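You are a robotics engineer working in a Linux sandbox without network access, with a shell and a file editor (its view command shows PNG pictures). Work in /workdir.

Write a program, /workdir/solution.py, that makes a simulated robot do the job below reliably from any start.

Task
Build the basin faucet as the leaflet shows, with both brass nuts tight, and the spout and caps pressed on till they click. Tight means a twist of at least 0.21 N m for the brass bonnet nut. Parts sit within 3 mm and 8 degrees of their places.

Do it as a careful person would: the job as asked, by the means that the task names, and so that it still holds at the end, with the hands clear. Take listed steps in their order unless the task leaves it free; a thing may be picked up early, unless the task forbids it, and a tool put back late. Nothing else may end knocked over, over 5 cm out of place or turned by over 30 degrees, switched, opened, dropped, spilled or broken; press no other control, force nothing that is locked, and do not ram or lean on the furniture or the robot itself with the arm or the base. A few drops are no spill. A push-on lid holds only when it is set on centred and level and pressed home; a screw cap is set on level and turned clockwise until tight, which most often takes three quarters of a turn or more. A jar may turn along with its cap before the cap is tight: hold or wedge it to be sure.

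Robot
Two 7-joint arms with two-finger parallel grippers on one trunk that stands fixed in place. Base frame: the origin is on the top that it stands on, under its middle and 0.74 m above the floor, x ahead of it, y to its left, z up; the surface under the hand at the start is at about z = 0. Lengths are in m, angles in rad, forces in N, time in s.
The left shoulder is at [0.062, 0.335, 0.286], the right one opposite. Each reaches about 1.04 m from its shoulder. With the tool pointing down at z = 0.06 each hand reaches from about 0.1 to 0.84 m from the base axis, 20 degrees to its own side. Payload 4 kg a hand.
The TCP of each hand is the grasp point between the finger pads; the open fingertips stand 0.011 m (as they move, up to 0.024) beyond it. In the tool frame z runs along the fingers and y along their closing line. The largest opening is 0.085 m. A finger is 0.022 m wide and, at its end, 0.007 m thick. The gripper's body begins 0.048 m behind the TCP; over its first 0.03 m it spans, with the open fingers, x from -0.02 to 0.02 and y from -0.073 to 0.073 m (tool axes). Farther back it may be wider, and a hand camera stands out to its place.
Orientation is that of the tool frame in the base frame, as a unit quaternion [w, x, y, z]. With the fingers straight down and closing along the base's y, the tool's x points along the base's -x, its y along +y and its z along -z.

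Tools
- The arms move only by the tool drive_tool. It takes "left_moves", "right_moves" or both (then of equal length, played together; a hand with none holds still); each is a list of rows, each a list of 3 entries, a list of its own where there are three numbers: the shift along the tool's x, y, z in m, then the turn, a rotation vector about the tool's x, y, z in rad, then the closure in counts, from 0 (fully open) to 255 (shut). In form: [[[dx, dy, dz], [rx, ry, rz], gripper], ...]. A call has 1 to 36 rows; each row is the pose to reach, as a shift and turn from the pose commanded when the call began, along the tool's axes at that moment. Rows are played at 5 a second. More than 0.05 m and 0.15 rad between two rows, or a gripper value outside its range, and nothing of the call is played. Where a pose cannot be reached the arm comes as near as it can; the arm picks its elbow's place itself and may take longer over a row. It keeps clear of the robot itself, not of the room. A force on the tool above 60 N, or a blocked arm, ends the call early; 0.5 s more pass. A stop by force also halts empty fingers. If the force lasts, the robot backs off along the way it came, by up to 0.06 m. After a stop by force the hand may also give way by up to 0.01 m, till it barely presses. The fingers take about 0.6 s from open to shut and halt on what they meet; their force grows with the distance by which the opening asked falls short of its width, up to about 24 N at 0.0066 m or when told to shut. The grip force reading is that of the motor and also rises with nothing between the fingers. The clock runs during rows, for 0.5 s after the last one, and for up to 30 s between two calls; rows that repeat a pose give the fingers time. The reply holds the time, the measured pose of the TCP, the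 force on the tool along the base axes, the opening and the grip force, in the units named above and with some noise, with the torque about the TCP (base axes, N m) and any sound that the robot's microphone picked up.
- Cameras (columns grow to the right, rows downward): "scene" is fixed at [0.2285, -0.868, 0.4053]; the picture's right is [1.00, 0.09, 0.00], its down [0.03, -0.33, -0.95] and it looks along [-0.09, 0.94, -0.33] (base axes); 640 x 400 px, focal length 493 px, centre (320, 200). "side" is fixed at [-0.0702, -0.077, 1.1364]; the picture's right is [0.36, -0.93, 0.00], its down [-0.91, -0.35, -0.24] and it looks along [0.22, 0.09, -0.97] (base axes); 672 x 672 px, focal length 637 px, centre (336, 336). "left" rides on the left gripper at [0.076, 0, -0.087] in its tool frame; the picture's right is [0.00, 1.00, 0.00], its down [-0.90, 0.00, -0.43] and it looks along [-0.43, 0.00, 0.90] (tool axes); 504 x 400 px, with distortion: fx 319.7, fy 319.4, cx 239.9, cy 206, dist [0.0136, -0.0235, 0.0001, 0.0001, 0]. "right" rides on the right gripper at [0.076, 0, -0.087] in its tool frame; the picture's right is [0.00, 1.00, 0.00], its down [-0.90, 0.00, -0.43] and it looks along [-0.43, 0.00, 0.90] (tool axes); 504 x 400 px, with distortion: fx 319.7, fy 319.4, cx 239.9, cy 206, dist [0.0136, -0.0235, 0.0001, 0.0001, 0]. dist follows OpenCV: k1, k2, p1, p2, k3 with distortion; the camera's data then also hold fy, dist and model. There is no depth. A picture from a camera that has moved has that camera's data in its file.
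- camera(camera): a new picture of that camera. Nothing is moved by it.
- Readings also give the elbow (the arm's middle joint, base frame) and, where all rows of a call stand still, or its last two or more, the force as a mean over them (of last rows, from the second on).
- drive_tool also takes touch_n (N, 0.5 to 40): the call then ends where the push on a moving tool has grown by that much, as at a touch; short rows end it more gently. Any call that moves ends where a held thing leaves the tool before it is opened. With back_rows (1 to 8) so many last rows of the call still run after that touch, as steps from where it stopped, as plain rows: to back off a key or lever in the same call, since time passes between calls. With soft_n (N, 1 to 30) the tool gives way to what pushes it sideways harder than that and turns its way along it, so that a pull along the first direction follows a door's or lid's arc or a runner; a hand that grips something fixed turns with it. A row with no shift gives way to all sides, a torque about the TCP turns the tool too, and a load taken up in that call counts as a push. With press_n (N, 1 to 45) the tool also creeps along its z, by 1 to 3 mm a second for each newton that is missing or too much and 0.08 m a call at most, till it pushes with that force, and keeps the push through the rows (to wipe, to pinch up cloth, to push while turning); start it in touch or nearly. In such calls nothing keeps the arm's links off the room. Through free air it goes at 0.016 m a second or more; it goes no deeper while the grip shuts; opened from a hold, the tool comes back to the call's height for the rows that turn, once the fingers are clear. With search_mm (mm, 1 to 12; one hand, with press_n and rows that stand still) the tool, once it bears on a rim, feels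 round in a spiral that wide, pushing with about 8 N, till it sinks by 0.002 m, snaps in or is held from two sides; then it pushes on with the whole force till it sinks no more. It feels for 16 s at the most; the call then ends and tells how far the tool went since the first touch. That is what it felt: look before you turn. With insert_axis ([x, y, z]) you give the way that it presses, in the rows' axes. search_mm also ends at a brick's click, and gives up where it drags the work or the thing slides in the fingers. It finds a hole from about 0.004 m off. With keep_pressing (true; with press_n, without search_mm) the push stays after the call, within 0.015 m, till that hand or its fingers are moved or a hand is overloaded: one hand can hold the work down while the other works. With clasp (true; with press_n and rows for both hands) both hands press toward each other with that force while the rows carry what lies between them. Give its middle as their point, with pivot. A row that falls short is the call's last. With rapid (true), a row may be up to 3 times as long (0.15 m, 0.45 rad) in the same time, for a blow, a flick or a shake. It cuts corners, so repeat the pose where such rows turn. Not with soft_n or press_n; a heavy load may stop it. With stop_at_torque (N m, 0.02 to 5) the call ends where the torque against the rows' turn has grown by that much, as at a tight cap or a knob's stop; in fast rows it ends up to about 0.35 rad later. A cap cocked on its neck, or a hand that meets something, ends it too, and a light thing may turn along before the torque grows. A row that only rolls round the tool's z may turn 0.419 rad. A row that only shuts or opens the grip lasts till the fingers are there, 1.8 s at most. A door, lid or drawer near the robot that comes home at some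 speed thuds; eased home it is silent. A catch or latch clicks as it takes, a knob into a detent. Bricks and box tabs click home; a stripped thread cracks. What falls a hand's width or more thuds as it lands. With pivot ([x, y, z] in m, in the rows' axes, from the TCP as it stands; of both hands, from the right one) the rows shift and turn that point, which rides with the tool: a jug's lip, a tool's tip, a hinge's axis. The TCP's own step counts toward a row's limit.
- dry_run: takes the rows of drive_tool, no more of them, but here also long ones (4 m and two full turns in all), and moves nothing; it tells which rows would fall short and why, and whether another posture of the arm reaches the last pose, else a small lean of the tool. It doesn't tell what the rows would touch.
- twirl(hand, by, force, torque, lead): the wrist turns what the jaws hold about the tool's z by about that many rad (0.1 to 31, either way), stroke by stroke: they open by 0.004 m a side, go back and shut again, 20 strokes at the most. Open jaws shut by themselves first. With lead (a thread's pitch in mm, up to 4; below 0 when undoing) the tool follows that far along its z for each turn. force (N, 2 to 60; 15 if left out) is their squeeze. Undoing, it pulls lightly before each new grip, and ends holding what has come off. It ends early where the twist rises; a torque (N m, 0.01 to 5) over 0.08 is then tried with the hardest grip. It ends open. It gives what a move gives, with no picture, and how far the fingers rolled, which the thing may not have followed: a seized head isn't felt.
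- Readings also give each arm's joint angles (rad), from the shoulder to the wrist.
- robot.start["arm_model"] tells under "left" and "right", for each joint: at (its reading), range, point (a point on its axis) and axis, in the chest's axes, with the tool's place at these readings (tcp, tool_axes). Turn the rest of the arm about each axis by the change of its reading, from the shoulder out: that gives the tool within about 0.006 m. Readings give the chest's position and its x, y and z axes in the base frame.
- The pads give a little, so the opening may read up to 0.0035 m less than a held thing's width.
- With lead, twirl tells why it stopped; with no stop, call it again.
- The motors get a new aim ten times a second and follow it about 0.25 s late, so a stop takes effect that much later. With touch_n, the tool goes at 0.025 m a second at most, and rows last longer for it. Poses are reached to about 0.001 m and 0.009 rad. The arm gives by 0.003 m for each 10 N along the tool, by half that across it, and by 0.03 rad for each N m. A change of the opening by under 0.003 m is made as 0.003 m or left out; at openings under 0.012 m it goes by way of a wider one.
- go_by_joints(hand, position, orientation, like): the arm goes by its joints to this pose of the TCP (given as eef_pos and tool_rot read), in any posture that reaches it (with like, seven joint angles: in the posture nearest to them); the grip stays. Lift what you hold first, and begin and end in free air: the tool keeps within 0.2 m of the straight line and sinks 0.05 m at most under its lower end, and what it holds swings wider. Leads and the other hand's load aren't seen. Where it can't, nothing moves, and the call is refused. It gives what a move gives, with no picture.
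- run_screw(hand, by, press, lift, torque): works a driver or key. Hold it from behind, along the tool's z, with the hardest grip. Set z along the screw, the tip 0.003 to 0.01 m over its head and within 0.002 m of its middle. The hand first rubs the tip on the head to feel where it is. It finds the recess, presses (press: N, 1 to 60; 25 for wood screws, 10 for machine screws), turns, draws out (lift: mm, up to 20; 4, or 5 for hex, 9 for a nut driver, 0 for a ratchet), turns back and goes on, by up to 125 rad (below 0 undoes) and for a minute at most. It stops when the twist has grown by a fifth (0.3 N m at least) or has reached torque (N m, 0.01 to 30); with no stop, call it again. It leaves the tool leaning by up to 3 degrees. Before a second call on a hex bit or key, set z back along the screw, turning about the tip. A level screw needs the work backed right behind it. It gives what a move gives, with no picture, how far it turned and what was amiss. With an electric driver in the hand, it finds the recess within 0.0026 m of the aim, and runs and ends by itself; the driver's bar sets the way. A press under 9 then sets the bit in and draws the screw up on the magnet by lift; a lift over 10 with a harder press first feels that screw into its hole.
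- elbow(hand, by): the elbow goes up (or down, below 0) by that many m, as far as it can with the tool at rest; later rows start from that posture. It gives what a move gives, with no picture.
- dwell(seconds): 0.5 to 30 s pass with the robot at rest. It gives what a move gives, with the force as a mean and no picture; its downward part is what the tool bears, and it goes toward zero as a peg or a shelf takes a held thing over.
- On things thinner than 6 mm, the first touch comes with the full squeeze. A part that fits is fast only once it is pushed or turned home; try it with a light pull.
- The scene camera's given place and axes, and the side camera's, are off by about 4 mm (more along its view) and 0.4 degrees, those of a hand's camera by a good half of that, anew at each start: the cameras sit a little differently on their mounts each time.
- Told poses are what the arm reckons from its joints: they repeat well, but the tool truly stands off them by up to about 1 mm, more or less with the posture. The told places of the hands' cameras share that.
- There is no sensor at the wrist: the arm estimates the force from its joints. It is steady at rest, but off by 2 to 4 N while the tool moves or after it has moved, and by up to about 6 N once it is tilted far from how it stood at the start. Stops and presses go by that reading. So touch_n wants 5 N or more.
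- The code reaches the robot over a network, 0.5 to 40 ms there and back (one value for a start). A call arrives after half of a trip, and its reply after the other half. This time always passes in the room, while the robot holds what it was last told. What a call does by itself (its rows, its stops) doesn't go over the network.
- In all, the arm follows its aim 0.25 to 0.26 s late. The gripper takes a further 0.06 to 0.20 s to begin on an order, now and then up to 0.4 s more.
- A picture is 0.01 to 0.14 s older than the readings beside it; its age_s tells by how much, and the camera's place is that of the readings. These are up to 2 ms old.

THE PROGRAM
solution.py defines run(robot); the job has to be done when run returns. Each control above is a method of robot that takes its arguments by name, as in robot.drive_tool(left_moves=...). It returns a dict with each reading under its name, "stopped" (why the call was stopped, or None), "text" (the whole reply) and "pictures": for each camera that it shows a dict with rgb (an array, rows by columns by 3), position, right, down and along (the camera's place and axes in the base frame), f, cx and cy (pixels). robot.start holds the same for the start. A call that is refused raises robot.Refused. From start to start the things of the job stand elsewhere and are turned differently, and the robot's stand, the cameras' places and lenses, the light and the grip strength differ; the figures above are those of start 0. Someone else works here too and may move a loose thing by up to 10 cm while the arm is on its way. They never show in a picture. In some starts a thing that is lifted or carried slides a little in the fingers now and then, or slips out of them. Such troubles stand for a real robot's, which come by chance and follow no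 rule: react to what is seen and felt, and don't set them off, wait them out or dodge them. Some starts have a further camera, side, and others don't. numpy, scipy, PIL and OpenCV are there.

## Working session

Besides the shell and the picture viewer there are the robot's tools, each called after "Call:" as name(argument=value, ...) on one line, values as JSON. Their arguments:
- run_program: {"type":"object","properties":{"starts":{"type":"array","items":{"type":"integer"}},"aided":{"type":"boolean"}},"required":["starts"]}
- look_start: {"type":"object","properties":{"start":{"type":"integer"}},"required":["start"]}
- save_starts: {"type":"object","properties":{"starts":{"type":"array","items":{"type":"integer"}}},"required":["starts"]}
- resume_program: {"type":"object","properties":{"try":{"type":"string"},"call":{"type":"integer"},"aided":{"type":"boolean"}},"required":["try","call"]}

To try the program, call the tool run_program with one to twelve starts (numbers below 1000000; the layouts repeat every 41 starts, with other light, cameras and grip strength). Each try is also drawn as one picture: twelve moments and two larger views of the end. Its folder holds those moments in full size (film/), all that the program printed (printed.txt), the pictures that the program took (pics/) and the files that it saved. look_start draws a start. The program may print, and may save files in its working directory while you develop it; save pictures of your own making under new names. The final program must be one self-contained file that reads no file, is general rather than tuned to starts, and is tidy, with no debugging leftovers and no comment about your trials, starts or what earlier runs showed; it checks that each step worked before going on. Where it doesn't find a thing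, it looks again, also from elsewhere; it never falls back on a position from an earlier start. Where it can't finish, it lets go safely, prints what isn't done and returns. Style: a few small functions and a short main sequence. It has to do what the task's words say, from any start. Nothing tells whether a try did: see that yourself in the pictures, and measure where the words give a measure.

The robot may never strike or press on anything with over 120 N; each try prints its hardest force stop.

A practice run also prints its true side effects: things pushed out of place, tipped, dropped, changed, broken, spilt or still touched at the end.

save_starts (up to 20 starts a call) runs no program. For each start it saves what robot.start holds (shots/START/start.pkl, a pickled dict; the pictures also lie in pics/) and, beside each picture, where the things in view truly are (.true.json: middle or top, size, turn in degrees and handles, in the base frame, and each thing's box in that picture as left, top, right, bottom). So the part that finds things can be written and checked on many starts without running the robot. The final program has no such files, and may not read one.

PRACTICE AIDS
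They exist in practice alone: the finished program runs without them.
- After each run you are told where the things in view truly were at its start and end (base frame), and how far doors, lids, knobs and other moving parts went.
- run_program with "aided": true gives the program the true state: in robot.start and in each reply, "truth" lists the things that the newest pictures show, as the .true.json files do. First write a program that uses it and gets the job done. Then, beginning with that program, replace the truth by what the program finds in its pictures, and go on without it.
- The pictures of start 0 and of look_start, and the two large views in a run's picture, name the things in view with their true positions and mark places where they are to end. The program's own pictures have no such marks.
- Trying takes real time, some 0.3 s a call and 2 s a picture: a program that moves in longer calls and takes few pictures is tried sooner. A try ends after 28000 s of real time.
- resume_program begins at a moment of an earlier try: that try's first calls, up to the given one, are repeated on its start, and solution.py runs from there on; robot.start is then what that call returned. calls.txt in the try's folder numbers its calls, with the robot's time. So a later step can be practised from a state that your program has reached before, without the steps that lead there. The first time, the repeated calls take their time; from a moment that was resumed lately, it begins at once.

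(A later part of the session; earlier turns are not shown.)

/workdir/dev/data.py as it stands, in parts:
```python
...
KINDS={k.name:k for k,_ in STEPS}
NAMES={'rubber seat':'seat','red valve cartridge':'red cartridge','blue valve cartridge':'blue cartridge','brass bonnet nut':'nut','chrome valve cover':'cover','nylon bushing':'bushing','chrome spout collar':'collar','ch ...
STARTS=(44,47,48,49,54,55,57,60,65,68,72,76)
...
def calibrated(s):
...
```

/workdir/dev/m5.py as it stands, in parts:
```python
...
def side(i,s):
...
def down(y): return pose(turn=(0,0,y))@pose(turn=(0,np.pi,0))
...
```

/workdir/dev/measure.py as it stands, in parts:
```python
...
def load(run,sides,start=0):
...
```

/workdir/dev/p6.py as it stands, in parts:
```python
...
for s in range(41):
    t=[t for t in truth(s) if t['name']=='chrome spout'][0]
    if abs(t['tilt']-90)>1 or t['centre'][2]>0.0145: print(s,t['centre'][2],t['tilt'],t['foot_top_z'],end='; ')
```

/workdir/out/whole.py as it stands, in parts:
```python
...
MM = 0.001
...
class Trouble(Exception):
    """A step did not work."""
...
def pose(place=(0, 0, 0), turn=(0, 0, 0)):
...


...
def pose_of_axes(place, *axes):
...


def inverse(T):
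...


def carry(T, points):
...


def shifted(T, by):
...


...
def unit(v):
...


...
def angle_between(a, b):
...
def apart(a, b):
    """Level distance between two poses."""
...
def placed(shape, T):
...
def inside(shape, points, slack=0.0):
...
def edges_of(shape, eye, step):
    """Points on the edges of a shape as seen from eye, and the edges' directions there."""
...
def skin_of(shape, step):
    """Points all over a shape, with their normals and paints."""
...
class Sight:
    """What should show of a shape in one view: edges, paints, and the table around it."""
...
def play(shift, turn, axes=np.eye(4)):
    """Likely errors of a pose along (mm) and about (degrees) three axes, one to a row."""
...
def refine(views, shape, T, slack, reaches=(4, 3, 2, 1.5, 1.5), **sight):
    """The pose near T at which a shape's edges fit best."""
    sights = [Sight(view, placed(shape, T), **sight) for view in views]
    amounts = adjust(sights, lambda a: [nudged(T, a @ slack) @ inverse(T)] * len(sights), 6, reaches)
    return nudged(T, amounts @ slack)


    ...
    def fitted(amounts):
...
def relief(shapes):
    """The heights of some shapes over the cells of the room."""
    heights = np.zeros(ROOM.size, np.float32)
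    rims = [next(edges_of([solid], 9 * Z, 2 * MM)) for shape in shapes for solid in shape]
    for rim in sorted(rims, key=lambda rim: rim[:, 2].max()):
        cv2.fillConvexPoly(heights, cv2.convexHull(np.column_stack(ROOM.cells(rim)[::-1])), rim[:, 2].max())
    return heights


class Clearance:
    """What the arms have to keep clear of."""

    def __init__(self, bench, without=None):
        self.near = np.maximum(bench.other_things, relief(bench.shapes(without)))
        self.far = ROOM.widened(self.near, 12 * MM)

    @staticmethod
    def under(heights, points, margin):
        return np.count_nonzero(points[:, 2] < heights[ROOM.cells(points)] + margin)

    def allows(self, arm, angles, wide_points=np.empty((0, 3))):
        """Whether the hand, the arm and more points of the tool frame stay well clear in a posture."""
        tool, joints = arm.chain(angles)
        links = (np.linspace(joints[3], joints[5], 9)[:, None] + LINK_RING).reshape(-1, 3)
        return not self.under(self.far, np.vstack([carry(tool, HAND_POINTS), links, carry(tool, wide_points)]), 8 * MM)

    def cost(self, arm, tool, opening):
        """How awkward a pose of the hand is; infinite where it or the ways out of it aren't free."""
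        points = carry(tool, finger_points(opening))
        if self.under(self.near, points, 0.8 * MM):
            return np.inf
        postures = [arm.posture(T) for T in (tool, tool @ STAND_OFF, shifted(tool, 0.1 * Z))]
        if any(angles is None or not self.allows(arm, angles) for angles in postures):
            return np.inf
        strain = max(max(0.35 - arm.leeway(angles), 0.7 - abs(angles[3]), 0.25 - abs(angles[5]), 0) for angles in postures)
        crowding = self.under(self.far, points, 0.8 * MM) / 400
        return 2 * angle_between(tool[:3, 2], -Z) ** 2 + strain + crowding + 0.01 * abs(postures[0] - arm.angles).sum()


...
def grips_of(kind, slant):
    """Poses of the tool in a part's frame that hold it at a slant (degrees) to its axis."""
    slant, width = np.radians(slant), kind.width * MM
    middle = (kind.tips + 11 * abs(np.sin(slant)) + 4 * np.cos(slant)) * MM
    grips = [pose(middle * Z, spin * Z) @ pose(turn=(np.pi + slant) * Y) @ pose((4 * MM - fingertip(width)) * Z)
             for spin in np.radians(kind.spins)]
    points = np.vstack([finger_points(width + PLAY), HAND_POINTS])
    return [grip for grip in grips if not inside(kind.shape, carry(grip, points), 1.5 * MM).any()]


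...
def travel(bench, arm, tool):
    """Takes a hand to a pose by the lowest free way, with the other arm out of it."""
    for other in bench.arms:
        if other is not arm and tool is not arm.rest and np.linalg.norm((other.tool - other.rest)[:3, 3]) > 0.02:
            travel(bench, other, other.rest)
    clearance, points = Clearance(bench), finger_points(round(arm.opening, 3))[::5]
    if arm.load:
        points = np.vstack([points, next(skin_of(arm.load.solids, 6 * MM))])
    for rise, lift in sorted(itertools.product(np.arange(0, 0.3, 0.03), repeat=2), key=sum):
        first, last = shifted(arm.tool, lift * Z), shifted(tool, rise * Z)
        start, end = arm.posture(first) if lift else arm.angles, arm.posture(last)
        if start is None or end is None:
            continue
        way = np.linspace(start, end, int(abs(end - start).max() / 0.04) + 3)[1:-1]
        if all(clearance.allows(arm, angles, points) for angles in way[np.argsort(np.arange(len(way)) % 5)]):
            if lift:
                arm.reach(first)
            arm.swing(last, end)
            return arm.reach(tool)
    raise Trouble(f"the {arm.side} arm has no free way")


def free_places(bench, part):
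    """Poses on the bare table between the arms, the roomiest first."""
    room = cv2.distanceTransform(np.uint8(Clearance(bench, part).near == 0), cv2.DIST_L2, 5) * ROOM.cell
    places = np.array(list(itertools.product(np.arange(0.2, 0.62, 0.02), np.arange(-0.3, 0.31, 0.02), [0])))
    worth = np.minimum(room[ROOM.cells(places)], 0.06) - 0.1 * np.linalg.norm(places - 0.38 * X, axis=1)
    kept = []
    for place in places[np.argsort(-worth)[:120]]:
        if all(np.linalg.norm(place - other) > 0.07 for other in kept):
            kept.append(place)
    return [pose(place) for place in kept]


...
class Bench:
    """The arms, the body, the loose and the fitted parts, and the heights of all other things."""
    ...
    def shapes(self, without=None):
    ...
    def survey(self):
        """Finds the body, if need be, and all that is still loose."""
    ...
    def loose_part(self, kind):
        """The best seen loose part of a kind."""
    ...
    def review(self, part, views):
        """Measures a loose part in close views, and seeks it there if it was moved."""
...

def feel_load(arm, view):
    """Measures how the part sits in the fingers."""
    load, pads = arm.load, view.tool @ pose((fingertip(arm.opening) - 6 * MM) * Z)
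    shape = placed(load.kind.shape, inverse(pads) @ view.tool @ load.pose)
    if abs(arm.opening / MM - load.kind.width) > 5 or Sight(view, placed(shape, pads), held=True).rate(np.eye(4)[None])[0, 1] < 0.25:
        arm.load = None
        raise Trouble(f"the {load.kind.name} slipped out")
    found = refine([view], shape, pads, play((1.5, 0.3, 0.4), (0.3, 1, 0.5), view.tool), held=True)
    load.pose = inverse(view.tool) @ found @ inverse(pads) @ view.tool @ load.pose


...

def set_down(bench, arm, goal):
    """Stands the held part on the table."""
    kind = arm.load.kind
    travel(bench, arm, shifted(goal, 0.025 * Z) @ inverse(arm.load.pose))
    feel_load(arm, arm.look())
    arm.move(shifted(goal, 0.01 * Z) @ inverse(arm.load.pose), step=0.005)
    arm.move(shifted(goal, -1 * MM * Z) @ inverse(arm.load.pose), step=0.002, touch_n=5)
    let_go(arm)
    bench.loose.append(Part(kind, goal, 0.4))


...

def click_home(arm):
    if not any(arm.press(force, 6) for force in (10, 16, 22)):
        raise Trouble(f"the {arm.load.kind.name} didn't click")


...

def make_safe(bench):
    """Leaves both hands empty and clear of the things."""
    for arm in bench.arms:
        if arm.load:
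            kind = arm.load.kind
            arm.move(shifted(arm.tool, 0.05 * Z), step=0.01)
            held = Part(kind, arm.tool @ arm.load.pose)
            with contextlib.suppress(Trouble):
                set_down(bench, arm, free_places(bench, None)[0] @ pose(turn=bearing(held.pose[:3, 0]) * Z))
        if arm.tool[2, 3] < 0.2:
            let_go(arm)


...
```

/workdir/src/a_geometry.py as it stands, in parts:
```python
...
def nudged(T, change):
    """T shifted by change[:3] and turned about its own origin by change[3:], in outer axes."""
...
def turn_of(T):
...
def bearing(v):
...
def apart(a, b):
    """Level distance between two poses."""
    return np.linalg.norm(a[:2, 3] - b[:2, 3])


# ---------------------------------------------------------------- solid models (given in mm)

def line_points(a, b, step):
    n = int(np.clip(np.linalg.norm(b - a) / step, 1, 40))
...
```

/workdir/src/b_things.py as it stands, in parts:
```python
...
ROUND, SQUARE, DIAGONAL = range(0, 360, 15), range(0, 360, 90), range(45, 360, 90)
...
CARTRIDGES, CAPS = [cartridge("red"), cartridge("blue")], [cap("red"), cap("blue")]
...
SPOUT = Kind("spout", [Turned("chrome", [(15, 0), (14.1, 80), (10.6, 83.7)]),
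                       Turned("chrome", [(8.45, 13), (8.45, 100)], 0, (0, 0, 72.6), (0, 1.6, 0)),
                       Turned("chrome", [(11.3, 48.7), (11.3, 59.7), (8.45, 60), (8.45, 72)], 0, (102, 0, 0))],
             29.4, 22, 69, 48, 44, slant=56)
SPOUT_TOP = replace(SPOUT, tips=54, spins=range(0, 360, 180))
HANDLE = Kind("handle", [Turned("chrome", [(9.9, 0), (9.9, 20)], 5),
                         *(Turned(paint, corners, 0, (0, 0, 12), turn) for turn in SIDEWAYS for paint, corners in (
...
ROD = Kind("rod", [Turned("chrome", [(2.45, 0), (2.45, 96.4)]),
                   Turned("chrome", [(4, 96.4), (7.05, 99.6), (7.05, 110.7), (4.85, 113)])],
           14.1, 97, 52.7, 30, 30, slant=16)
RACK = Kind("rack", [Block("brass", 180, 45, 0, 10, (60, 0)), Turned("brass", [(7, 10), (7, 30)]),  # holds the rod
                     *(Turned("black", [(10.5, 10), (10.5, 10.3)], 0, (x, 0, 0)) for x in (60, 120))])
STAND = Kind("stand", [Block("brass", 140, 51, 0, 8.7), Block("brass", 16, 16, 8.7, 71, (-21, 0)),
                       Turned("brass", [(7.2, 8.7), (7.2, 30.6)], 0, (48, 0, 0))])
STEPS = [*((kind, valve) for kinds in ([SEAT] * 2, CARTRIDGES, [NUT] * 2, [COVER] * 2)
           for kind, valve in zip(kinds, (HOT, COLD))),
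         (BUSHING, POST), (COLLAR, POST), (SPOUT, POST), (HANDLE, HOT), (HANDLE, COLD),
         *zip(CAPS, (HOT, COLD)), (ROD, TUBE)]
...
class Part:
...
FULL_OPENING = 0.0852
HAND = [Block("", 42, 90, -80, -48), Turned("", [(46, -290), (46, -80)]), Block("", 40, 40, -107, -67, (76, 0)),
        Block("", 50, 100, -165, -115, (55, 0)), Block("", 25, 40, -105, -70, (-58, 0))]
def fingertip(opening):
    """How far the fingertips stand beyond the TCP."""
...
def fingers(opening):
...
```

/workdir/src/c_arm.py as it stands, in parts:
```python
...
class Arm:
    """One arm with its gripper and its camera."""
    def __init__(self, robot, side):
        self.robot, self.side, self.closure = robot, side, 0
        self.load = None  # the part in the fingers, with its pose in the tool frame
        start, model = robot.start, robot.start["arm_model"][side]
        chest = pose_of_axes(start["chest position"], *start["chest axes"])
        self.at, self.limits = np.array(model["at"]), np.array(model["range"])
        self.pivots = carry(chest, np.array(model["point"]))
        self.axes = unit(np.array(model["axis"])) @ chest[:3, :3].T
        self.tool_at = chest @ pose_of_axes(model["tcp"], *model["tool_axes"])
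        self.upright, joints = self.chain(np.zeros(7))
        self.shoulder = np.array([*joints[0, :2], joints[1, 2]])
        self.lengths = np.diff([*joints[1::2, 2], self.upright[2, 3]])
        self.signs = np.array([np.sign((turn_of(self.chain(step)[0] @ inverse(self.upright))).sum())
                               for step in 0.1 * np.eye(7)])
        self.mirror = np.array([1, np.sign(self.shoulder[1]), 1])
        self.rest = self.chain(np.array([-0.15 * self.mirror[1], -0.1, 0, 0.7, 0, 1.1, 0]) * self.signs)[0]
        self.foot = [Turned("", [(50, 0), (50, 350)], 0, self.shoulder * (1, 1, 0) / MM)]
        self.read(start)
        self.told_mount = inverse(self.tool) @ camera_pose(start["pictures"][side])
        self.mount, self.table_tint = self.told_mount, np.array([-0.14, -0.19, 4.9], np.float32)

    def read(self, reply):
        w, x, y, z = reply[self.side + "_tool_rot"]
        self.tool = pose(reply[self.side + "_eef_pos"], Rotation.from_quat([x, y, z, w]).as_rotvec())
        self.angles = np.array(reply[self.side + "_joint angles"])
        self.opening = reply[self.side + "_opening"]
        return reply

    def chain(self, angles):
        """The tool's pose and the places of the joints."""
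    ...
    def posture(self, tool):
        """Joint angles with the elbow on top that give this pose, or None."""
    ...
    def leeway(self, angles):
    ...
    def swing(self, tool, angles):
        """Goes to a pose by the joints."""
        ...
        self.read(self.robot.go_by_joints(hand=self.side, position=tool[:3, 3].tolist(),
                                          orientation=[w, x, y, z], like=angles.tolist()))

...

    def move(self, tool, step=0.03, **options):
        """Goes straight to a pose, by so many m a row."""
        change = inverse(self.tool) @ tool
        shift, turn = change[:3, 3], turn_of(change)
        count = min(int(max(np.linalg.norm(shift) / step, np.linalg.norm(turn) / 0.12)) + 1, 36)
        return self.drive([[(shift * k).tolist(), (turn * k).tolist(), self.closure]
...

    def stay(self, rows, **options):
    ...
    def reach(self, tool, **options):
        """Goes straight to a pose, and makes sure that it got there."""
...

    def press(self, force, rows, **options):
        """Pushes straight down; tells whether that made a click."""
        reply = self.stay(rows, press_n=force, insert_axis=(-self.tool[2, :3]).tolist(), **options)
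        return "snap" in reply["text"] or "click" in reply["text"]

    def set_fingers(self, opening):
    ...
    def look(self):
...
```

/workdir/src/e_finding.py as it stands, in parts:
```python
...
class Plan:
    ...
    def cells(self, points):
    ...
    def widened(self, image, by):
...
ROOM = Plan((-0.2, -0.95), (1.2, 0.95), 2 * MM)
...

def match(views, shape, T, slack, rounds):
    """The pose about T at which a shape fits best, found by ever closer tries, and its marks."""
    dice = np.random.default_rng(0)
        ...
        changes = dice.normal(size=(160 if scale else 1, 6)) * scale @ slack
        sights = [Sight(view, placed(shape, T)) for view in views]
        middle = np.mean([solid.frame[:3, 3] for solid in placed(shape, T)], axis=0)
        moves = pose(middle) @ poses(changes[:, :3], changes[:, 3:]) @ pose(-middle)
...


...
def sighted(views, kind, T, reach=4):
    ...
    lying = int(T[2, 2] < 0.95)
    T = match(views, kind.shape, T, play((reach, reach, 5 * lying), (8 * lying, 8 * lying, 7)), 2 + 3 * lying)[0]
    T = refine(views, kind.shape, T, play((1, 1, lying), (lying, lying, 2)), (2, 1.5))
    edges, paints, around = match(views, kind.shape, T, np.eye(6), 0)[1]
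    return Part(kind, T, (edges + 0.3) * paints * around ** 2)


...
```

```bash
cd /workdir && cp -r src src_v0 && python - <<'E'
import re
def sub(p,a,b):
    s=open(p).read(); assert a in s,(p,a); open(p,'w').write(s.replace(a,b))
p='src/b_things.py'
sub(p,'''             29.4, 22, 69, 48, 44, slant=56)
SPOUT_TOP = replace(SPOUT, tips=54, spins=range(0, 360, 180))
''','''             29, 54, 69, 48, 44, slant=16, spins=range(1))
''')
sub(p,'''for x in (60, 120))])
''','''for x in (60, 120))], spins=SQUARE)
''')
sub(p,'''0, (48, 0, 0))])
''','''0, (48, 0, 0))], spins=SQUARE)
BY_THE_SIDE = {kind: replace(kind, width=width, tips=tips, spins=ROUND)  # how to hold one for the other hand to take
               for kind, width, tips in [(SPOUT, 29.2, 25), (ROD, 4.9, 35), *((kind, 19.2, -5) for kind in CARTRIDGES)]}
''')
p='src/c_arm.py'
sub(p,'''        self.robot, self.side, self.closure = robot, side, 0
''','''        self.robot, self.side, self.closure, self.clicked = robot, side, 0, False
''')
sub(p,'''        self.opening = reply[self.side + "_opening"]
''','''        self.opening = reply[self.side + "_opening"]
        self.clicked |= "heard: snap" in reply.get("text", "")
''')
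sub(p,'''    def press(self, force, rows, **options):
        """Pushes straight down; tells whether that made a click."""
        reply = self.stay(rows, press_n=force, insert_axis=(-self.tool[2, :3]).tolist(), **options)
        return "snap" in reply["text"] or "click" in reply["text"]
''','''    def press(self, force, rows, **options):
        """Pushes straight down."""
        self.stay(rows, press_n=force, insert_axis=(-self.tool[2, :3]).tolist(), **options)
''')
p='src/e_finding.py'
sub(p,'''    T = match(views, kind.shape, T, play((reach, reach, 5 * lying), (8 * lying, 8 * lying, 7)), 2 + 3 * lying)[0]
    T = refine(views, kind.shape, T, play((1, 1, lying), (lying, lying, 2)), (2, 1.5))
''','''    spin = 25 if kind in CARTRIDGES and not lying else 7 * (lying or kind.spins is not ROUND)
    T = match(views, kind.shape, T, play((reach, reach, 5 * lying), (8 * lying, 8 * lying, spin)), 3 + 2 * lying)[0]
    T = refine(views, kind.shape, T, play((1, 1, lying), (lying, lying, spin / 4)), (2, 1.5))
''')
E
cat > src/f_planning.py <<'E'


# ---------------------------------------------------------------- planning moves

STAND_OFF = pose(-0.09 * Z)  # from a grip to where the hand's camera looks at it
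PLAY = 14 * MM  # by which the open fingers are wider than a part
HAND_POINTS = next(skin_of(HAND, 10 * MM))
LINK_RING = 0.045 * np.vstack([np.eye(3), -np.eye(3)])


@functools.cache
def finger_points(opening):
    points, normals, _ = skin_of(fingers(opening), 3 * MM)
    return points[normals[:, 2] > -0.5]


def relief(shapes):
    """The heights of some shapes over the cells of the room."""
    heights = np.zeros(ROOM.size, np.float32)
    rims = [next(edges_of([solid], 9 * Z, 2 * MM)) for shape in shapes for solid in shape]
    for rim in sorted(rims, key=lambda rim: rim[:, 2].max()):
        cv2.fillConvexPoly(heights, cv2.convexHull(np.column_stack(ROOM.cells(rim)[::-1])), rim[:, 2].max())
    return heights


class Clearance:
    """What the arms have to keep clear of."""

    def __init__(self, bench, without=None):
        self.near = np.maximum(bench.other_things, relief(bench.shapes(without)))
        self.far = ROOM.widened(self.near, 12 * MM)

    @staticmethod
    def under(heights, points, margin):
        return np.count_nonzero(points[:, 2] < heights[ROOM.cells(points)] + margin)

    def allows(self, arm, angles, wide_points=np.empty((0, 3))):
        """Whether the hand, the arm and more points of the tool frame stay well clear in a posture."""
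        tool, joints = arm.chain(angles)
        links = (np.linspace(joints[3], joints[5], 9)[:, None] + LINK_RING).reshape(-1, 3)
        return not self.under(self.far, np.vstack([carry(tool, HAND_POINTS), links, carry(tool, wide_points)]), 8 * MM)

    def cost(self, arm, tool, opening):
        """How awkward a pose of the hand is; infinite where it or the ways out of it aren't free."""
        points = carry(tool, finger_points(opening))
        if self.under(self.near, points, 0.8 * MM):
            return np.inf
        postures = [arm.posture(T) for T in (tool, tool @ STAND_OFF, shifted(tool, 0.1 * Z))]
        if any(angles is None or not self.allows(arm, angles) for angles in postures):
            return np.inf
        strain = max(max(0.35 - arm.leeway(angles), 0.7 - abs(angles[3]), 0.25 - abs(angles[5]), 0) for angles in postures)
        crowding = self.under(self.far, points, 0.8 * MM) / 400
        return 1.5 * angle_between(tool[:3, 2], -Z) + strain + crowding + 0.01 * abs(postures[0] - arm.angles).sum()

    def grips(self, arm, kind, T, slant):
        """The free grips at a slant on a part at T, after their costs."""
        level = [grip for grip in grips_of(kind, slant) if abs((T @ grip)[2, 1]) < 0.14 and (T @ grip)[2, 2] < 0]
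        costs = [self.cost(arm, T @ grip, kind.width * MM + PLAY) for grip in level]
        return [(cost, grip) for cost, grip in zip(costs, level) if cost < np.inf]


@functools.cache
def grips_of(kind, slant):
    """Poses of the tool in a part's frame that hold it at a slant (degrees) to its axis."""
    slant, width = np.radians(slant), kind.width * MM
    middle = (kind.tips + 11 * abs(np.sin(slant)) + 4 * np.cos(slant)) * MM
    grips = [pose(middle * Z, spin * Z) @ pose(turn=(np.pi + slant) * Y) @ pose((4 * MM - fingertip(width)) * Z)
             for spin in np.radians(kind.spins)]
    points = np.vstack([finger_points(width + PLAY), HAND_POINTS])
    return [grip for grip in grips if not inside(kind.shape, carry(grip, points), 1.5 * MM).any()]


def slants(most):
    return sorted(range(-most, most + 1, 8), key=abs)


def cheapest(options, count=1):
    return sorted(options, key=lambda option: option[0])[:count]


@dataclass
class Way:
    """How a part is taken and where it goes: by which arm, held as which kind, in which grip."""
    arm: Arm
    kind: Kind
    grip: np.ndarray
    goal: np.ndarray
    then: "Way" = None  # how it is taken again there


def direct_way(bench, part, goal, most_slant):
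    """The best way to take a part to the goal in one grip, or None."""
    clearance, best = Clearance(bench, part), (np.inf, None)
    for slant, arm in itertools.product(slants(most_slant), bench.arms):
        if 1.5 * abs(np.radians(slant)) < best[0]:
            for cost, grip in cheapest(clearance.grips(arm, part.kind, part.pose, slant)):
                for more, end in cheapest(clearance.grips(arm, part.kind, goal, slant)):
                    best, = cheapest([best, (cost + more, Way(arm, part.kind, grip, goal @ end @ inverse(grip)))])
    return best[1]


def way_by_table(bench, part, goal):
    """A way to take a part to a free place on the table from which it can go to the goal, or None."""
    for place in free_places(bench, part):
        then = direct_way(bench, Part(part.kind, place), goal, part.kind.slant)
        way = then and direct_way(bench, part, place, 56)
        if way:
            return replace(way, then=then)


def way_by_both_hands(bench, part, goal):
    """A way to lift a part with one hand and to pass it to the other, which can take it to the goal; or None."""
    clearance, kind, low, options = Clearance(bench, part), part.kind, BY_THE_SIDE.get(part.kind, part.kind), []
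    reaching = np.vstack([finger_points(kind.width * MM + PLAY), HAND_POINTS])
    for giver, taker in itertools.permutations(bench.arms):
        picks = [option for slant in range(0, 181, 9) for sign in (-1, 1) for option in clearance.grips(giver, low, part.pose, sign * slant)]
        puts = [option for slant in slants(kind.slant) for option in clearance.grips(taker, kind, goal, slant)]
        options += [(cost + more, giver, pick, taker, put)
                    for (cost, pick), (more, put) in itertools.product(cheapest(picks, 12), cheapest(puts, 6))
                    if not inside(placed(HAND + fingers(low.width * MM + PLAY), pick), carry(put, reaching), 3 * MM).any()]
    for _, giver, pick, taker, put in cheapest(options, 12):
        for _, place in cheapest(meeting_places(clearance, giver, pick, taker, put)):
            return Way(giver, low, pick, place, Way(taker, kind, put, goal))


def meeting_places(clearance, giver, pick, taker, put):
    """Poses in the air, after their costs, where both hands can hold a part, each coming from its own side."""
    across = unit(put[:3, 2] - pick[:3, 2]) * giver.mirror[1]
    up = -unit(put[:3, 2] + pick[:3, 2] + 1e-3 * put[:3, 0])
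    for x, z, pitch, yaw in itertools.product((0.36, 0.46), (0.25, 0.33), (0, -0.4, -0.8), (0, -0.4, 0.4)):
        place = pose((x, 0, z), yaw * Z) @ pose(turn=pitch * Y) @ inverse(pose_of_axes(0 * Z, np.cross(across, up), across, up))
        cost = clearance.cost(giver, place @ pick, FULL_OPENING) + clearance.cost(taker, place @ put, FULL_OPENING)
        if cost < np.inf:
            yield cost + abs(yaw), place


def choose_way(bench, part, goal):
    indirect = way_by_table if part.pose[2, 2] > 0.7 else way_by_both_hands
    way = direct_way(bench, part, goal, part.kind.slant) or indirect(bench, part, goal)
    if way is None:
        raise Trouble(f"the {part.kind.name} can't be reached")
    return way


def travel(bench, arm, tool):
    """Takes a hand to a pose by the lowest free way, with the other one out of it if that is empty."""
    for other in bench.arms:
        if other is not arm and tool is not arm.rest and not other.load and apart(other.tool, other.rest) > 0.01:
            travel(bench, other, other.rest)
    clearance, points = Clearance(bench), finger_points(round(arm.opening, 3))[::5]
    if arm.load:
        points = np.vstack([points, next(skin_of(arm.load.solids, 6 * MM))])
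    for rise, lift in sorted(itertools.product(np.arange(0, 0.3, 0.03), repeat=2), key=sum):
        first, last = shifted(arm.tool, lift * Z), shifted(tool, rise * Z)
        start, end = arm.posture(first) if lift else arm.angles, arm.posture(last)
        if start is None or end is None:
            continue
        way = np.linspace(start, end, int(abs(end - start).max() / 0.04) + 3)[1:-1]
        if all(clearance.allows(arm, angles, points) for angles in way[np.argsort(np.arange(len(way)) % 5)]):
            if lift:
                arm.reach(first)
            arm.swing(last, end)
            return arm.reach(tool)
    raise Trouble(f"the {arm.side} arm has no free way")


def free_places(bench, part):
    """Poses on the bare table between the arms, the roomiest first."""
    room = cv2.distanceTransform(np.uint8(Clearance(bench, part).near == 0), cv2.DIST_L2, 5) * ROOM.cell
    places = np.array(list(itertools.product(np.arange(0.2, 0.62, 0.02), np.arange(-0.3, 0.31, 0.02), [0])))
    worth = np.minimum(room[ROOM.cells(places)], 0.06) - 0.1 * np.linalg.norm(places - 0.38 * X, axis=1)
    kept = []
    for place in places[np.argsort(-worth)[:120]]:
        if all(np.linalg.norm(place - other) > 0.07 for other in kept):
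            kept.append(place)
    return [pose(place) for place in kept]
E
cat > dev/p9.py <<'E'
from data import *
def bench(s,fresh=False):
    arms,views,body=calibrated(s)
    B=Bench.__new__(Bench); B.arms=list(arms.values()); B.body=body; B.loose=[]; B.fitted=[]; B.surveys=0
    if fresh:
        B.look_around=lambda:views; B.survey(); pickle.dump((B.loose,B.other_things),open(f'../out/found{s}.pkl','wb'))
    B.loose,B.other_things=pickle.load(open(f'../out/found{s}.pkl','rb'))
    for p in B.loose: p.kind={**KINDS,'rack':RACK,'stand':STAND}[p.kind.name]
    return B
if __name__=='__main__':
  for s in (map(int,sys.argv[1:]) if sys.argv[1:] else STARTS):
    B=bench(s); body=B.body; out=[]; t0=time.time()
    for kind,spot in STEPS:
        ps=[p for p in B.loose if p.kind is kind]; goal=body@pose(np.array([*spot,kind.release])*MM)
        if not ps: out.append(kind.name+':NONE')
        else:
            p=ps[0]
            try:
                w=choose_way(B,p,goal); sl=np.degrees(angle_between((p.pose@w.grip)[:3,2],-Z))
                tag='' if not w.then else 'via' if w.goal[2,3]<.01 else f'>{w.goal[:3,3].round(2)}{np.degrees(angle_between(w.then.grip[:3,2],-Z)):.0f}'
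                if sl>1 or tag: out.append(f'{kind.name}:{w.arm.side[0]}{sl:.0f}{tag}')
            except Trouble: out.append(f'{kind.name}:FAIL{p.pose[:2,3]}')
            B.loose.remove(p)
        B.fitted.append(Part(kind,body@pose(np.array([*spot,kind.home])*MM)))
    print(s,np.round([time.time()-t0]),*out)
E
cd dev && (OMP_NUM_THREADS=1 python p9.py 44 47 48 49 54 55 > ../out/l1 2>&1 & sleep 2; OMP_NUM_THREADS=1 python p9.py 57 60 65 68 72 76 > ../out/l2 2>&1; wait); cat ../out/l1 ../out/l2
```

```text
44 [8.] seat:r16via red cartridge:l32via blue cartridge:l8 cover:l32via cover:r8 spout:r4>[0.46 0.   0.33]0 rod:r24via
47 [4.] cover:NONE bushing:l24 spout:r4>[0.46 0.   0.33]0 blue cap:l8
48 [5.] cover:l8 bushing:l8 spout:r2>[0.46 0.   0.33]0 handle:r8
49 [5.] nut:l32via cover:r8 spout:l21>[0.36 0.   0.25]0 handle:r16 red cap:NONE
54 [4.] nut:l8 nut:l32via cover:l16 spout:l6>[0.46 0.   0.25]0 rod:r16
55 [7.] blue cartridge:FAIL[0.665 0.076] nut:l32via cover:l16 cover:l48via spout:l1>[0.46 0.   0.25]0 handle:l16 rod:r16
57 [6.] spout:r4>[0.46 0.   0.33]0 red cap:r8
60 [4.] blue cartridge:r16via bushing:r8 collar:l8 spout:r10>[0.46 0.   0.33]0
65 [5.] nut:r8 cover:l8 spout:FAIL[ 0.477 -0.29 ]
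68 [5.] nut:l24 cover:l16 bushing:r16 spout:r4>[0.46 0.   0.33]0 handle:l24via rod:r16
72 [4.] nut:r8 spout:r5>[0.46 0.   0.33]0
76 [4.] blue cartridge:r40via cover:r24 cover:l48via spout:l3>[0.36 0.   0.33]0 handle:r24via rod:r16
```

```bash
cd /workdir && python - <<'E'
def sub(p,a,b):
    s=open(p).read(); assert a in s,(p,a); open(p,'w').write(s.replace(a,b))
p='src/c_arm.py'
sub(p,'''    def move(self, tool, step=0.03, **options):
        """Goes straight to a pose, by so many m a row."""''','''    def move(self, tool, step=0.03, twist=0.12, **options):
        """Goes straight to a pose, by so many m and rad a row."""''')
sub(p,'np.linalg.norm(turn) / 0.12','np.linalg.norm(turn) / twist')
sub(p,'''    def press(self, force, rows, **options):
        """Pushes straight down."""
        self.stay(rows, press_n=force, insert_axis=(-self.tool[2, :3]).tolist(), **options)
''','''    def pushing(self, force):
        """The options of a move that pushes straight down."""
        return {"press_n": force, "insert_axis": (-self.tool[2, :3]).tolist()}
''')
p='src/e_finding.py'
sub(p,'def match(views, shape, T, slack, rounds):','def match(views, shape, T, slack, rounds, **sight):')
sub(p,'sights = [Sight(view, placed(shape, T)) for view in views]\n        middle','sights = [Sight(view, placed(shape, T), **sight) for view in views]\n        middle')
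E
cat > src/h_job.py <<'E'


# ---------------------------------------------------------------- handling parts

def close_views(bench, arm, part):
    """A picture of a part from where the hand is, and two more from the sides if it lies flat."""
    views, tool = [arm.look()], arm.tool
    for side in (-1, 1) if part.pose[2, 2] < 0.95 else ():
        swung = nudged(part.pose, np.r_[0.03 * Z, 0.35 * side * unit(np.cross(tool[:3, 1], Z))]) @ inverse(part.pose) @ tool
        with contextlib.suppress(Trouble):
            travel(bench, arm, swung)
            views.append(arm.look())
    return views


def take(bench, part, goal):
    """Looks at a loose part and lifts it; gives the way on which it goes on."""
    for _ in range(4):
        way = choose_way(bench, part, goal)
        arm, planned, opening = way.arm, part.pose @ way.grip, way.kind.width * MM + PLAY
        travel(bench, arm, planned @ STAND_OFF)
        arm.set_fingers(opening)
        bench.review(part, close_views(bench, arm, part))
        tool = part.pose @ way.grip
        if alike(tool, planned, 8 * MM, 0.15) and Clearance(bench, part).cost(arm, tool, opening) < np.inf:
            break
    else:
        raise Trouble(f"the {part.kind.name} doesn't stay put")
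    if not alike(arm.tool, planned @ STAND_OFF, 5 * MM, 0.05):
        travel(bench, arm, tool @ STAND_OFF)
    grasp(arm, Part(way.kind, part.pose), way.grip)
    bench.loose.remove(part)
    arm.reach(shifted(arm.tool, 0.04 * Z), step=0.01)
    return way


def grasp(arm, part, grip):
    """Slides the open fingers over a part, shuts them on it and measures how it sits in them."""
    arm.reach(part.pose @ grip @ pose(-0.035 * Z))
    arm.reach(part.pose @ grip, step=0.005, touch_n=8)
    arm.set_fingers(part.kind.squeeze * MM)
    arm.load = Part(part.kind, inverse(arm.tool) @ part.pose)
    arm.load.pose[1, 3] = inverse(grip)[1, 3]
    feel_load(arm, arm.look(), play((1.5, 0.3, 0.3), (0.3, 0.5, 2), arm.tool))


def let_go(arm):
    """Opens the fingers and backs away along them."""
    arm.set_fingers(max(arm.opening, arm.load.kind.width * MM if arm.load else 0) + PLAY - 2 * MM)
    arm.load = None
    arm.move(arm.tool @ pose(-0.03 * Z), step=0.01)
    arm.move(arm.tool @ pose(-0.06 * Z))


def feel_load(arm, view, slack=play((0.4, 0.4, 1.5), (0.7, 0.7, 0.5))):
    """Measures how the part sits in the fingers."""
    load, pads = arm.load, view.tool @ pose((fingertip(arm.opening) - 6 * MM) * Z)
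    shape = placed(load.kind.shape, inverse(pads) @ view.tool @ load.pose)
    if abs(arm.opening / MM - load.kind.width) > 4.5:
        arm.load = None
        raise Trouble(f"the fingers don't hold the {load.kind.name}")
    found = refine([view], shape, pads, slack, held=True)
    load.pose = inverse(view.tool) @ found @ inverse(pads) @ view.tool @ load.pose


def body_in(bench, view, *others):
    """The body's pose as one view has it, with these parts and the fitted ones in the way."""
    screens = [solid for part in (*others, *bench.fitted) for solid in part.solids]
    return refine([view], BODY, bench.body, play((1.5, 1.5, 0.7), (0.1, 0.1, 0.3)), screens=screens)


def line_up(bench, arm, place):
    """Brings the held part to a pose given on the body, by what the camera sees of both; gives the body's pose."""
    for _ in range(4):
        view = arm.look()
        feel_load(arm, view)
        body = body_in(bench, view, Part(arm.load.kind, view.tool @ arm.load.pose))
        off = apart(view.tool @ arm.load.pose, body @ place)
        arm.move(body @ place @ inverse(arm.load.pose), step=0.004)
        if off < 0.5 * MM:
            break
    return body


def set_on(bench, arm, goal):
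    """Lowers the held part to its goal on the body, as far as it goes without force."""
    kind, place = arm.load.kind, inverse(bench.body) @ goal
    above = pose((kind.entry + 6 - kind.release) * MM * Z)
    travel(bench, arm, goal @ above @ inverse(arm.load.pose))

    def short():
        return (arm.tool @ arm.load.pose - goal)[2, 3] / MM - 4 * (kind in CAPS)

    def lower():
        arm.move(shifted(arm.tool, (goal - arm.tool @ arm.load.pose)[2, 3] * Z), step=0.003, touch_n=6)

    for attempt in range(4):
        goal = line_up(bench, arm, place @ above) @ place
        lower()
        if kind in CARTRIDGES and 2 < short() < 9:
            way_round = np.sign(arm.angles[6] * arm.signs[6])
            for _ in range(2):
                if short() > 2:
                    arm.move(nudged(goal, np.r_[0 * Z, 1.8 * way_round * Z]) @ inverse(goal) @ arm.tool, twist=0.06,
                             stop_at_torque=0.1, **arm.pushing(6))
        if short() > 2 and kind is not SEAT:
            arm.stay(1, search_mm=3, **arm.pushing(9))
            lower()
        if short() < 2:
            return
        arm.move(shifted(arm.tool, (goal @ above - arm.tool @ arm.load.pose)[2, 3] * Z), step=0.005)
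    raise Trouble(f"the {kind.name} doesn't go on")


def set_down(bench, arm, goal):
    """Stands the held part on the table."""
    part = Part(arm.load.kind, goal, 0.4)
    travel(bench, arm, shifted(goal, 0.025 * Z) @ inverse(arm.load.pose))
    feel_load(arm, arm.look())
    arm.move(shifted(goal, 0.01 * Z) @ inverse(arm.load.pose), step=0.005)
    arm.move(shifted(goal, -1 * MM * Z) @ inverse(arm.load.pose), step=0.002, touch_n=5)
    let_go(arm)
    bench.loose.append(part)
    return part


def hand_over(bench, giver, place, way):
    """Passes the held part to the other hand, at a place in the air."""
    travel(bench, giver, place @ inverse(giver.load.pose))
    near = giver.look()
    feel_load(giver, near)
    place = giver.tool @ giver.load.pose
    travel(bench, way.arm, place @ way.grip @ STAND_OFF)
    way.arm.set_fingers(way.kind.width * MM + PLAY)
    screens = placed(HAND + fingers(giver.opening), giver.tool)
    place = refine([near, way.arm.look()], way.kind.shape, place, play((1.5,) * 3, (2,) * 3), screens=screens)
    grasp(way.arm, Part(way.kind, place), way.grip)
    let_go(giver)
    travel(bench, giver, giver.rest)


def fetch(bench, kind, goal):
    """Gets a part into a hand that can take it to the goal; gives that way."""
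    part = bench.loose_part(kind)
    for _ in range(3):
        way = take(bench, part, goal)
        if way.then is None:
            return way
        if way.goal[2, 3] > 0.1:
            hand_over(bench, way.arm, way.goal, way.then)
            return way.then
        part = set_down(bench, way.arm, way.goal)
    raise Trouble(f"the {kind.name} can't be taken to its place")


def click_home(arm):
    for force in (10, 15, 20, 25):
        if not arm.clicked:
            arm.stay(6, **arm.pushing(force))
    if not arm.clicked:
        raise Trouble(f"the {arm.load.kind.name} didn't click")


def regrip(bench, part):
    """Takes a part on the body from straight above."""
    clearance = Clearance(bench, part)
    for _, arm, grip in cheapest((cost, arm, grip) for arm in bench.arms for cost, grip in clearance.grips(arm, part.kind, part.pose, 0)):
        travel(bench, arm, part.pose @ grip @ STAND_OFF)
        arm.set_fingers(part.kind.width * MM + PLAY)
        grasp(arm, Part(part.kind, body_in(bench, arm.look(), part) @ inverse(bench.body) @ part.pose), grip)
        return arm
    raise Trouble(f"the {part.kind.name} can't be reached from above")


def tighten(bench, arm, nut):
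    if angle_between(arm.tool[:3, 2], -Z) > 0.05:
        let_go(arm)
        arm = regrip(bench, nut)
    for torque in (0.3, 0.3, 0.3):
        reply = arm.read(arm.robot.twirl(hand=arm.side, by=30, force=20, torque=torque, lead=1.5))
        if "torque" in (reply["stopped"] or ""):
            break
    else:
        raise Trouble("the nut doesn't get tight")
    arm.read(arm.robot.twirl(hand=arm.side, by=1, force=20, torque=0.4, lead=1.5))
    return arm


def fit(bench, kind, spot):
    """One step of the leaflet."""
    way = fetch(bench, kind, bench.body @ pose(np.array([*spot, kind.release]) * MM))
    arm, part = way.arm, Part(kind, way.goal)
    arm.clicked = False
    set_on(bench, arm, way.goal)
    if kind is NUT:
        arm = tighten(bench, arm, part)
    elif kind in (SPOUT, *CAPS):
        click_home(arm)
    let_go(arm)
    part.pose = shifted(part.pose, (kind.home - kind.release) * MM * Z)
    check(bench, arm, part)
    bench.fitted.append(part)


def check(bench, arm, part):
    arm.look()


def make_safe(bench):
    """Leaves both hands empty and clear of the things."""
    for arm in bench.arms:
        if arm.load:
            kind = arm.load.kind
            arm.move(shifted(arm.tool, 0.05 * Z), step=0.01)
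            held = Part(kind, arm.tool @ arm.load.pose)
            with contextlib.suppress(Trouble):
                set_down(bench, arm, free_places(bench, None)[0] @ pose(turn=bearing(held.pose[:3, 0]) * Z))
        if arm.tool[2, 3] < 0.2:
            let_go(arm)


def run(robot):
    bench, troubles = Bench(robot), 0
    while len(bench.fitted) < len(STEPS) and troubles < 3:
        try:
            if bench.body is None:
                bench.survey()
            fit(bench, *STEPS[len(bench.fitted)])
            troubles = 0
        except (Trouble, robot.Refused) as trouble:
            print("trouble:", trouble)
            troubles += 1
            make_safe(bench)
    if len(bench.fitted) < len(STEPS):
        print("not done:", ", ".join(kind.name for kind, _ in STEPS[len(bench.fitted):]))
E
cat >> src/a_geometry.py <<'E'
E
python - <<'E'
p='/workdir/src/a_geometry.py'; s=open(p).read()
s=s.replace('''    return np.linalg.norm(a[:2, 3] - b[:2, 3])
''','''    return np.linalg.norm(a[:2, 3] - b[:2, 3])


def alike(a, b, distance, angle):
    return np.linalg.norm((a - b)[:3, 3]) < distance and np.linalg.norm(turn_of(inverse(a) @ b)) < angle
''')
open(p,'w').write(s)
E
cat > dev/logwrap.py <<'E'


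# ================================================================ DEV ONLY: logging
import pickle as _pk, time as _tm, traceback as _tb
np.set_printoptions(precision=1, suppress=True, linewidth=250)
_LOG = open('log.txt', 'w'); _ST = dict(depth=0, clock=0, call=0, truth=None, stack=[], bench=None); _VIEWS = []
_NAMES = {'rubber seat': 'seat', 'red valve cartridge': 'red cartridge', 'blue valve cartridge': 'blue cartridge', 'brass bonnet nut': 'nut', 'chrome valve cover': 'cover', 'nylon bushing': 'bushing', 'chrome spout collar': 'collar', 'chrome spout': 'spout', 'cross handle': 'handle', 'red index cap': 'red cap', 'blue index cap': 'blue cap', 'drain lift rod': 'rod'}
def _log(*a):
    _LOG.write('%4d %6.1f ' % (_ST['call'], _ST['clock']) + ' ' * _ST['depth'] + ' '.join(map(str, a)) + '\n'); _LOG.flush()
def _err(part, T=None):
    T = part.pose if T is None else T
    pts = next(skin_of(placed(part.kind.shape, T), .002)); c = (pts.min(0) + pts.max(0)) / 2
    if part.kind.name != 'spout': c = carry(T, np.array([0, 0, (next(skin_of(part.kind.shape, .002))[:, 2].max()) / 2]))
    else: c = carry(T, np.array([.049, 0, .042]))
    ts = [t for t in _ST['truth'] or [] if _NAMES.get(t['name']) == part.kind.name]
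    if not ts: return 'notruth'
    t = min(ts, key=lambda t: np.linalg.norm(t['centre'] - c))
    return 'true-est %s yaw %s/%.0f tilt %s/%.0f' % ((t['centre'] - c) * 1e3, t['yaw'], np.degrees(bearing(T[:3, 0])), t['tilt'], np.degrees(angle_between(T[:3, 2], Z)))
class _Robot:
    def __init__(s, r): s.r = r; s.start = r.start; s.Refused = r.Refused
    def __getattr__(s, name):
        def call(**k):
            _ST['call'] += 1
            try: r = getattr(s.r, name)(**k)
            except s.Refused as e:
                _log('REFUSED', name, str(e)[:300]); _ST['call'] -= 1; raise
            _ST['clock'] = r.get('clock', _ST['clock'])
            if name == 'camera': _ST['truth'] = r.get('truth'); _ST['pic'] = r['pictures'][k['camera']]; return r
            side = k.get('hand') or ('left' if 'left_moves' in k else 'right' if 'right_moves' in k else None)
            if side:
                heard = [l for l in r['text'].split('\n') if 'heard' in l]
                rows = k.get(side + '_moves'); opt = {a: b for a, b in k.items() if a not in ('hand', 'position', 'orientation', 'like', 'insert_axis', side + '_moves')}
                miss = 'miss %.1f dq %.2f' % (np.linalg.norm(np.subtract(r[side + '_eef_pos'], k['position'])) * 1e3, np.abs(np.subtract(r[side + '_joint angles'], k['like'])).max()) if 'like' in k else ''
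                _log('.', name[:5], side[0], len(rows) if rows else '', np.array(rows[-1][0]) * 1e3 if rows else '', opt or '', '->', np.array(r[side + '_eef_pos']) * 1e3, 'F', np.array(r[side + '_force']), 'o %.1f' % (r[side + '_opening'] * 1e3), miss,
                     *(['STOP:', r['stopped']] if r['stopped'] else []), *heard, *([r.get('fingers rolled'), r.get('strokes'), np.array(r[side + '_torque']) * 100] if name == 'twirl' or 'stop_at_torque' in k else []))
            return r
        return call
def _wrap(name, before=None, after=None, owner=None):
    f = getattr(owner, name) if owner else globals()[name]
    def g(*a, **k):
        if before: _log(name, before(*a, **k))
        _ST['depth'] += 1; _ST['stack'].append(name); t = _tm.process_time()
        try: r = f(*a, **k)
        except Trouble as e: _log('TROUBLE in', name, e); raise
        finally: _ST['depth'] -= 1; _ST['stack'].pop()
        if after: _log(name + '=', after(r, *a, **k), 'cpu %.1f' % (_tm.process_time() - t))
        return r
    setattr(owner, name, g) if owner else globals().__setitem__(name, g)
def _p(p): return None if p is None else (p.kind.name, p.kind.width, p.pose.copy(), p.mark)
_look = Arm.look
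def _look2(arm):
    v = _look(arm); b = _ST['bench']; pic = dict(_ST['pic']); rgb = pic.pop('rgb')
    _VIEWS.append(dict(call=_ST['call'], stack=list(_ST['stack']), pic=pic, tool=v.tool, opening=v.opening, side=arm.side, mount=arm.mount, tint=arm.table_tint, truth=_ST['truth'], load=_p(arm.load), step=len(b.fitted)))
    v.index = len(_VIEWS) - 1
    return v
Arm.look = _look2
_init = Bench.__init__
def _init2(s, robot): _init(s, robot); _ST['bench'] = s
Bench.__init__ = _init2
def _note(view, **k): _VIEWS[view.index].update(k); return 'v%d' % view.index
def _way(w): return None if w is None else '%s slant %.0f goal %s' % (w.arm.side, np.degrees(angle_between(w.grip[:3, 2], -Z)), w.goal[:3, 3] * 1e3) + (' THEN ' + _way(w.then) if w.then else '')
def _surveyed(r, b):
    _ST.setdefault('surveys', []).append(dict(body=b.body, loose=[_p(p) for p in b.loose], other=b.other_things.astype(np.float16), mounts={a.side: a.mount for a in b.arms}))
    keep = _ST['truth']; _ST['truth'] = [t for v in _VIEWS[-14:] for t in v['truth'] or []]
    s = 'body %s yaw %.1f ' % (b.body[:3, 3] * 1e3, np.degrees(bearing(b.body[:3, 0]))) + ''.join('\n      %s %s %.2f %s' % (p.kind.name, p.pose[:3, 3] * 1e3, p.mark, _err(p)) for p in b.loose); _ST['truth'] = keep
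    return s
_wrap('survey', lambda b: '', _surveyed, Bench)
_wrap('review', None, lambda r, b, p, vs: ' '.join(_note(v, part=_p(p)) for v in vs) + ' %s %s' % (p.pose[:3, 3] * 1e3, _err(p)), Bench)
_sighted = sighted
def sighted(*a, **k):
    r = _sighted(*a, **k)
    if _ST['stack'][-1:] == ['review']: _log('sighted', r.kind.name, r.pose[:3, 3] * 1e3, '%.2f' % r.mark)
    return r
_wrap('fit', lambda b, k, s: '=========== %d %s %s' % (len(b.fitted), k.name, s))
_wrap('choose_way', None, lambda r, *a: _way(r))
_wrap('feel_load', None, lambda r, arm, v, *a: _note(v, felt=_p(arm.load)) + ' %s %s %s' % (arm.load.pose[:3, 3] * 1e3, np.degrees(arm.load.pose[:2, 2]), _err(arm.load, v.tool @ arm.load.pose)))
_wrap('body_in', None, lambda r, b, v, *a: _note(v, body=r) + ' %s %.2f' % ((r - b.body)[:3, 3] * 1e3, np.degrees(turn_of(inverse(b.body) @ r)[2])))
_wrap('check', None, lambda r, b, arm, p: _VIEWS[-1].update(part=_p(p)) or 'v%d %s' % (len(_VIEWS) - 1, _err(p)))
for _n in ('take', 'grasp', 'let_go', 'line_up', 'set_on', 'set_down', 'hand_over', 'click_home', 'regrip', 'tighten', 'make_safe'):
    if _n in globals(): _wrap(_n, lambda *a, **k: '')
_run = run
def run(robot):
    try: _run(_Robot(robot))
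    except Exception: _log(_tb.format_exc()); print(_tb.format_exc()[-600:])
    finally:
        b = _ST['bench']; _log('END')
        _pk.dump(dict(views=_VIEWS, surveys=_ST.get('surveys'), start={k: v for k, v in robot.start.items() if k != 'pictures'}, told={a.side: a.told_mount for a in b.arms}, fitted=[_p(p) for p in b.fitted]), open('views.pkl', 'wb'))
E
cat > tools/build.sh <<'E'
#!/bin/bash
# build.sh [dev]
cd /workdir; cat src/*.py > solution.py
[ "$1" = dev ] && cat dev/logwrap.py >> solution.py
python -c "import ast;ast.parse(open('solution.py').read())" && wc -l solution.py
E
chmod +x tools/build.sh; tools/build.sh dev; python -m pyflakes solution.py 2>&1 | head
```

```text
1351 solution.py
python3.13: No module named pyflakes
```

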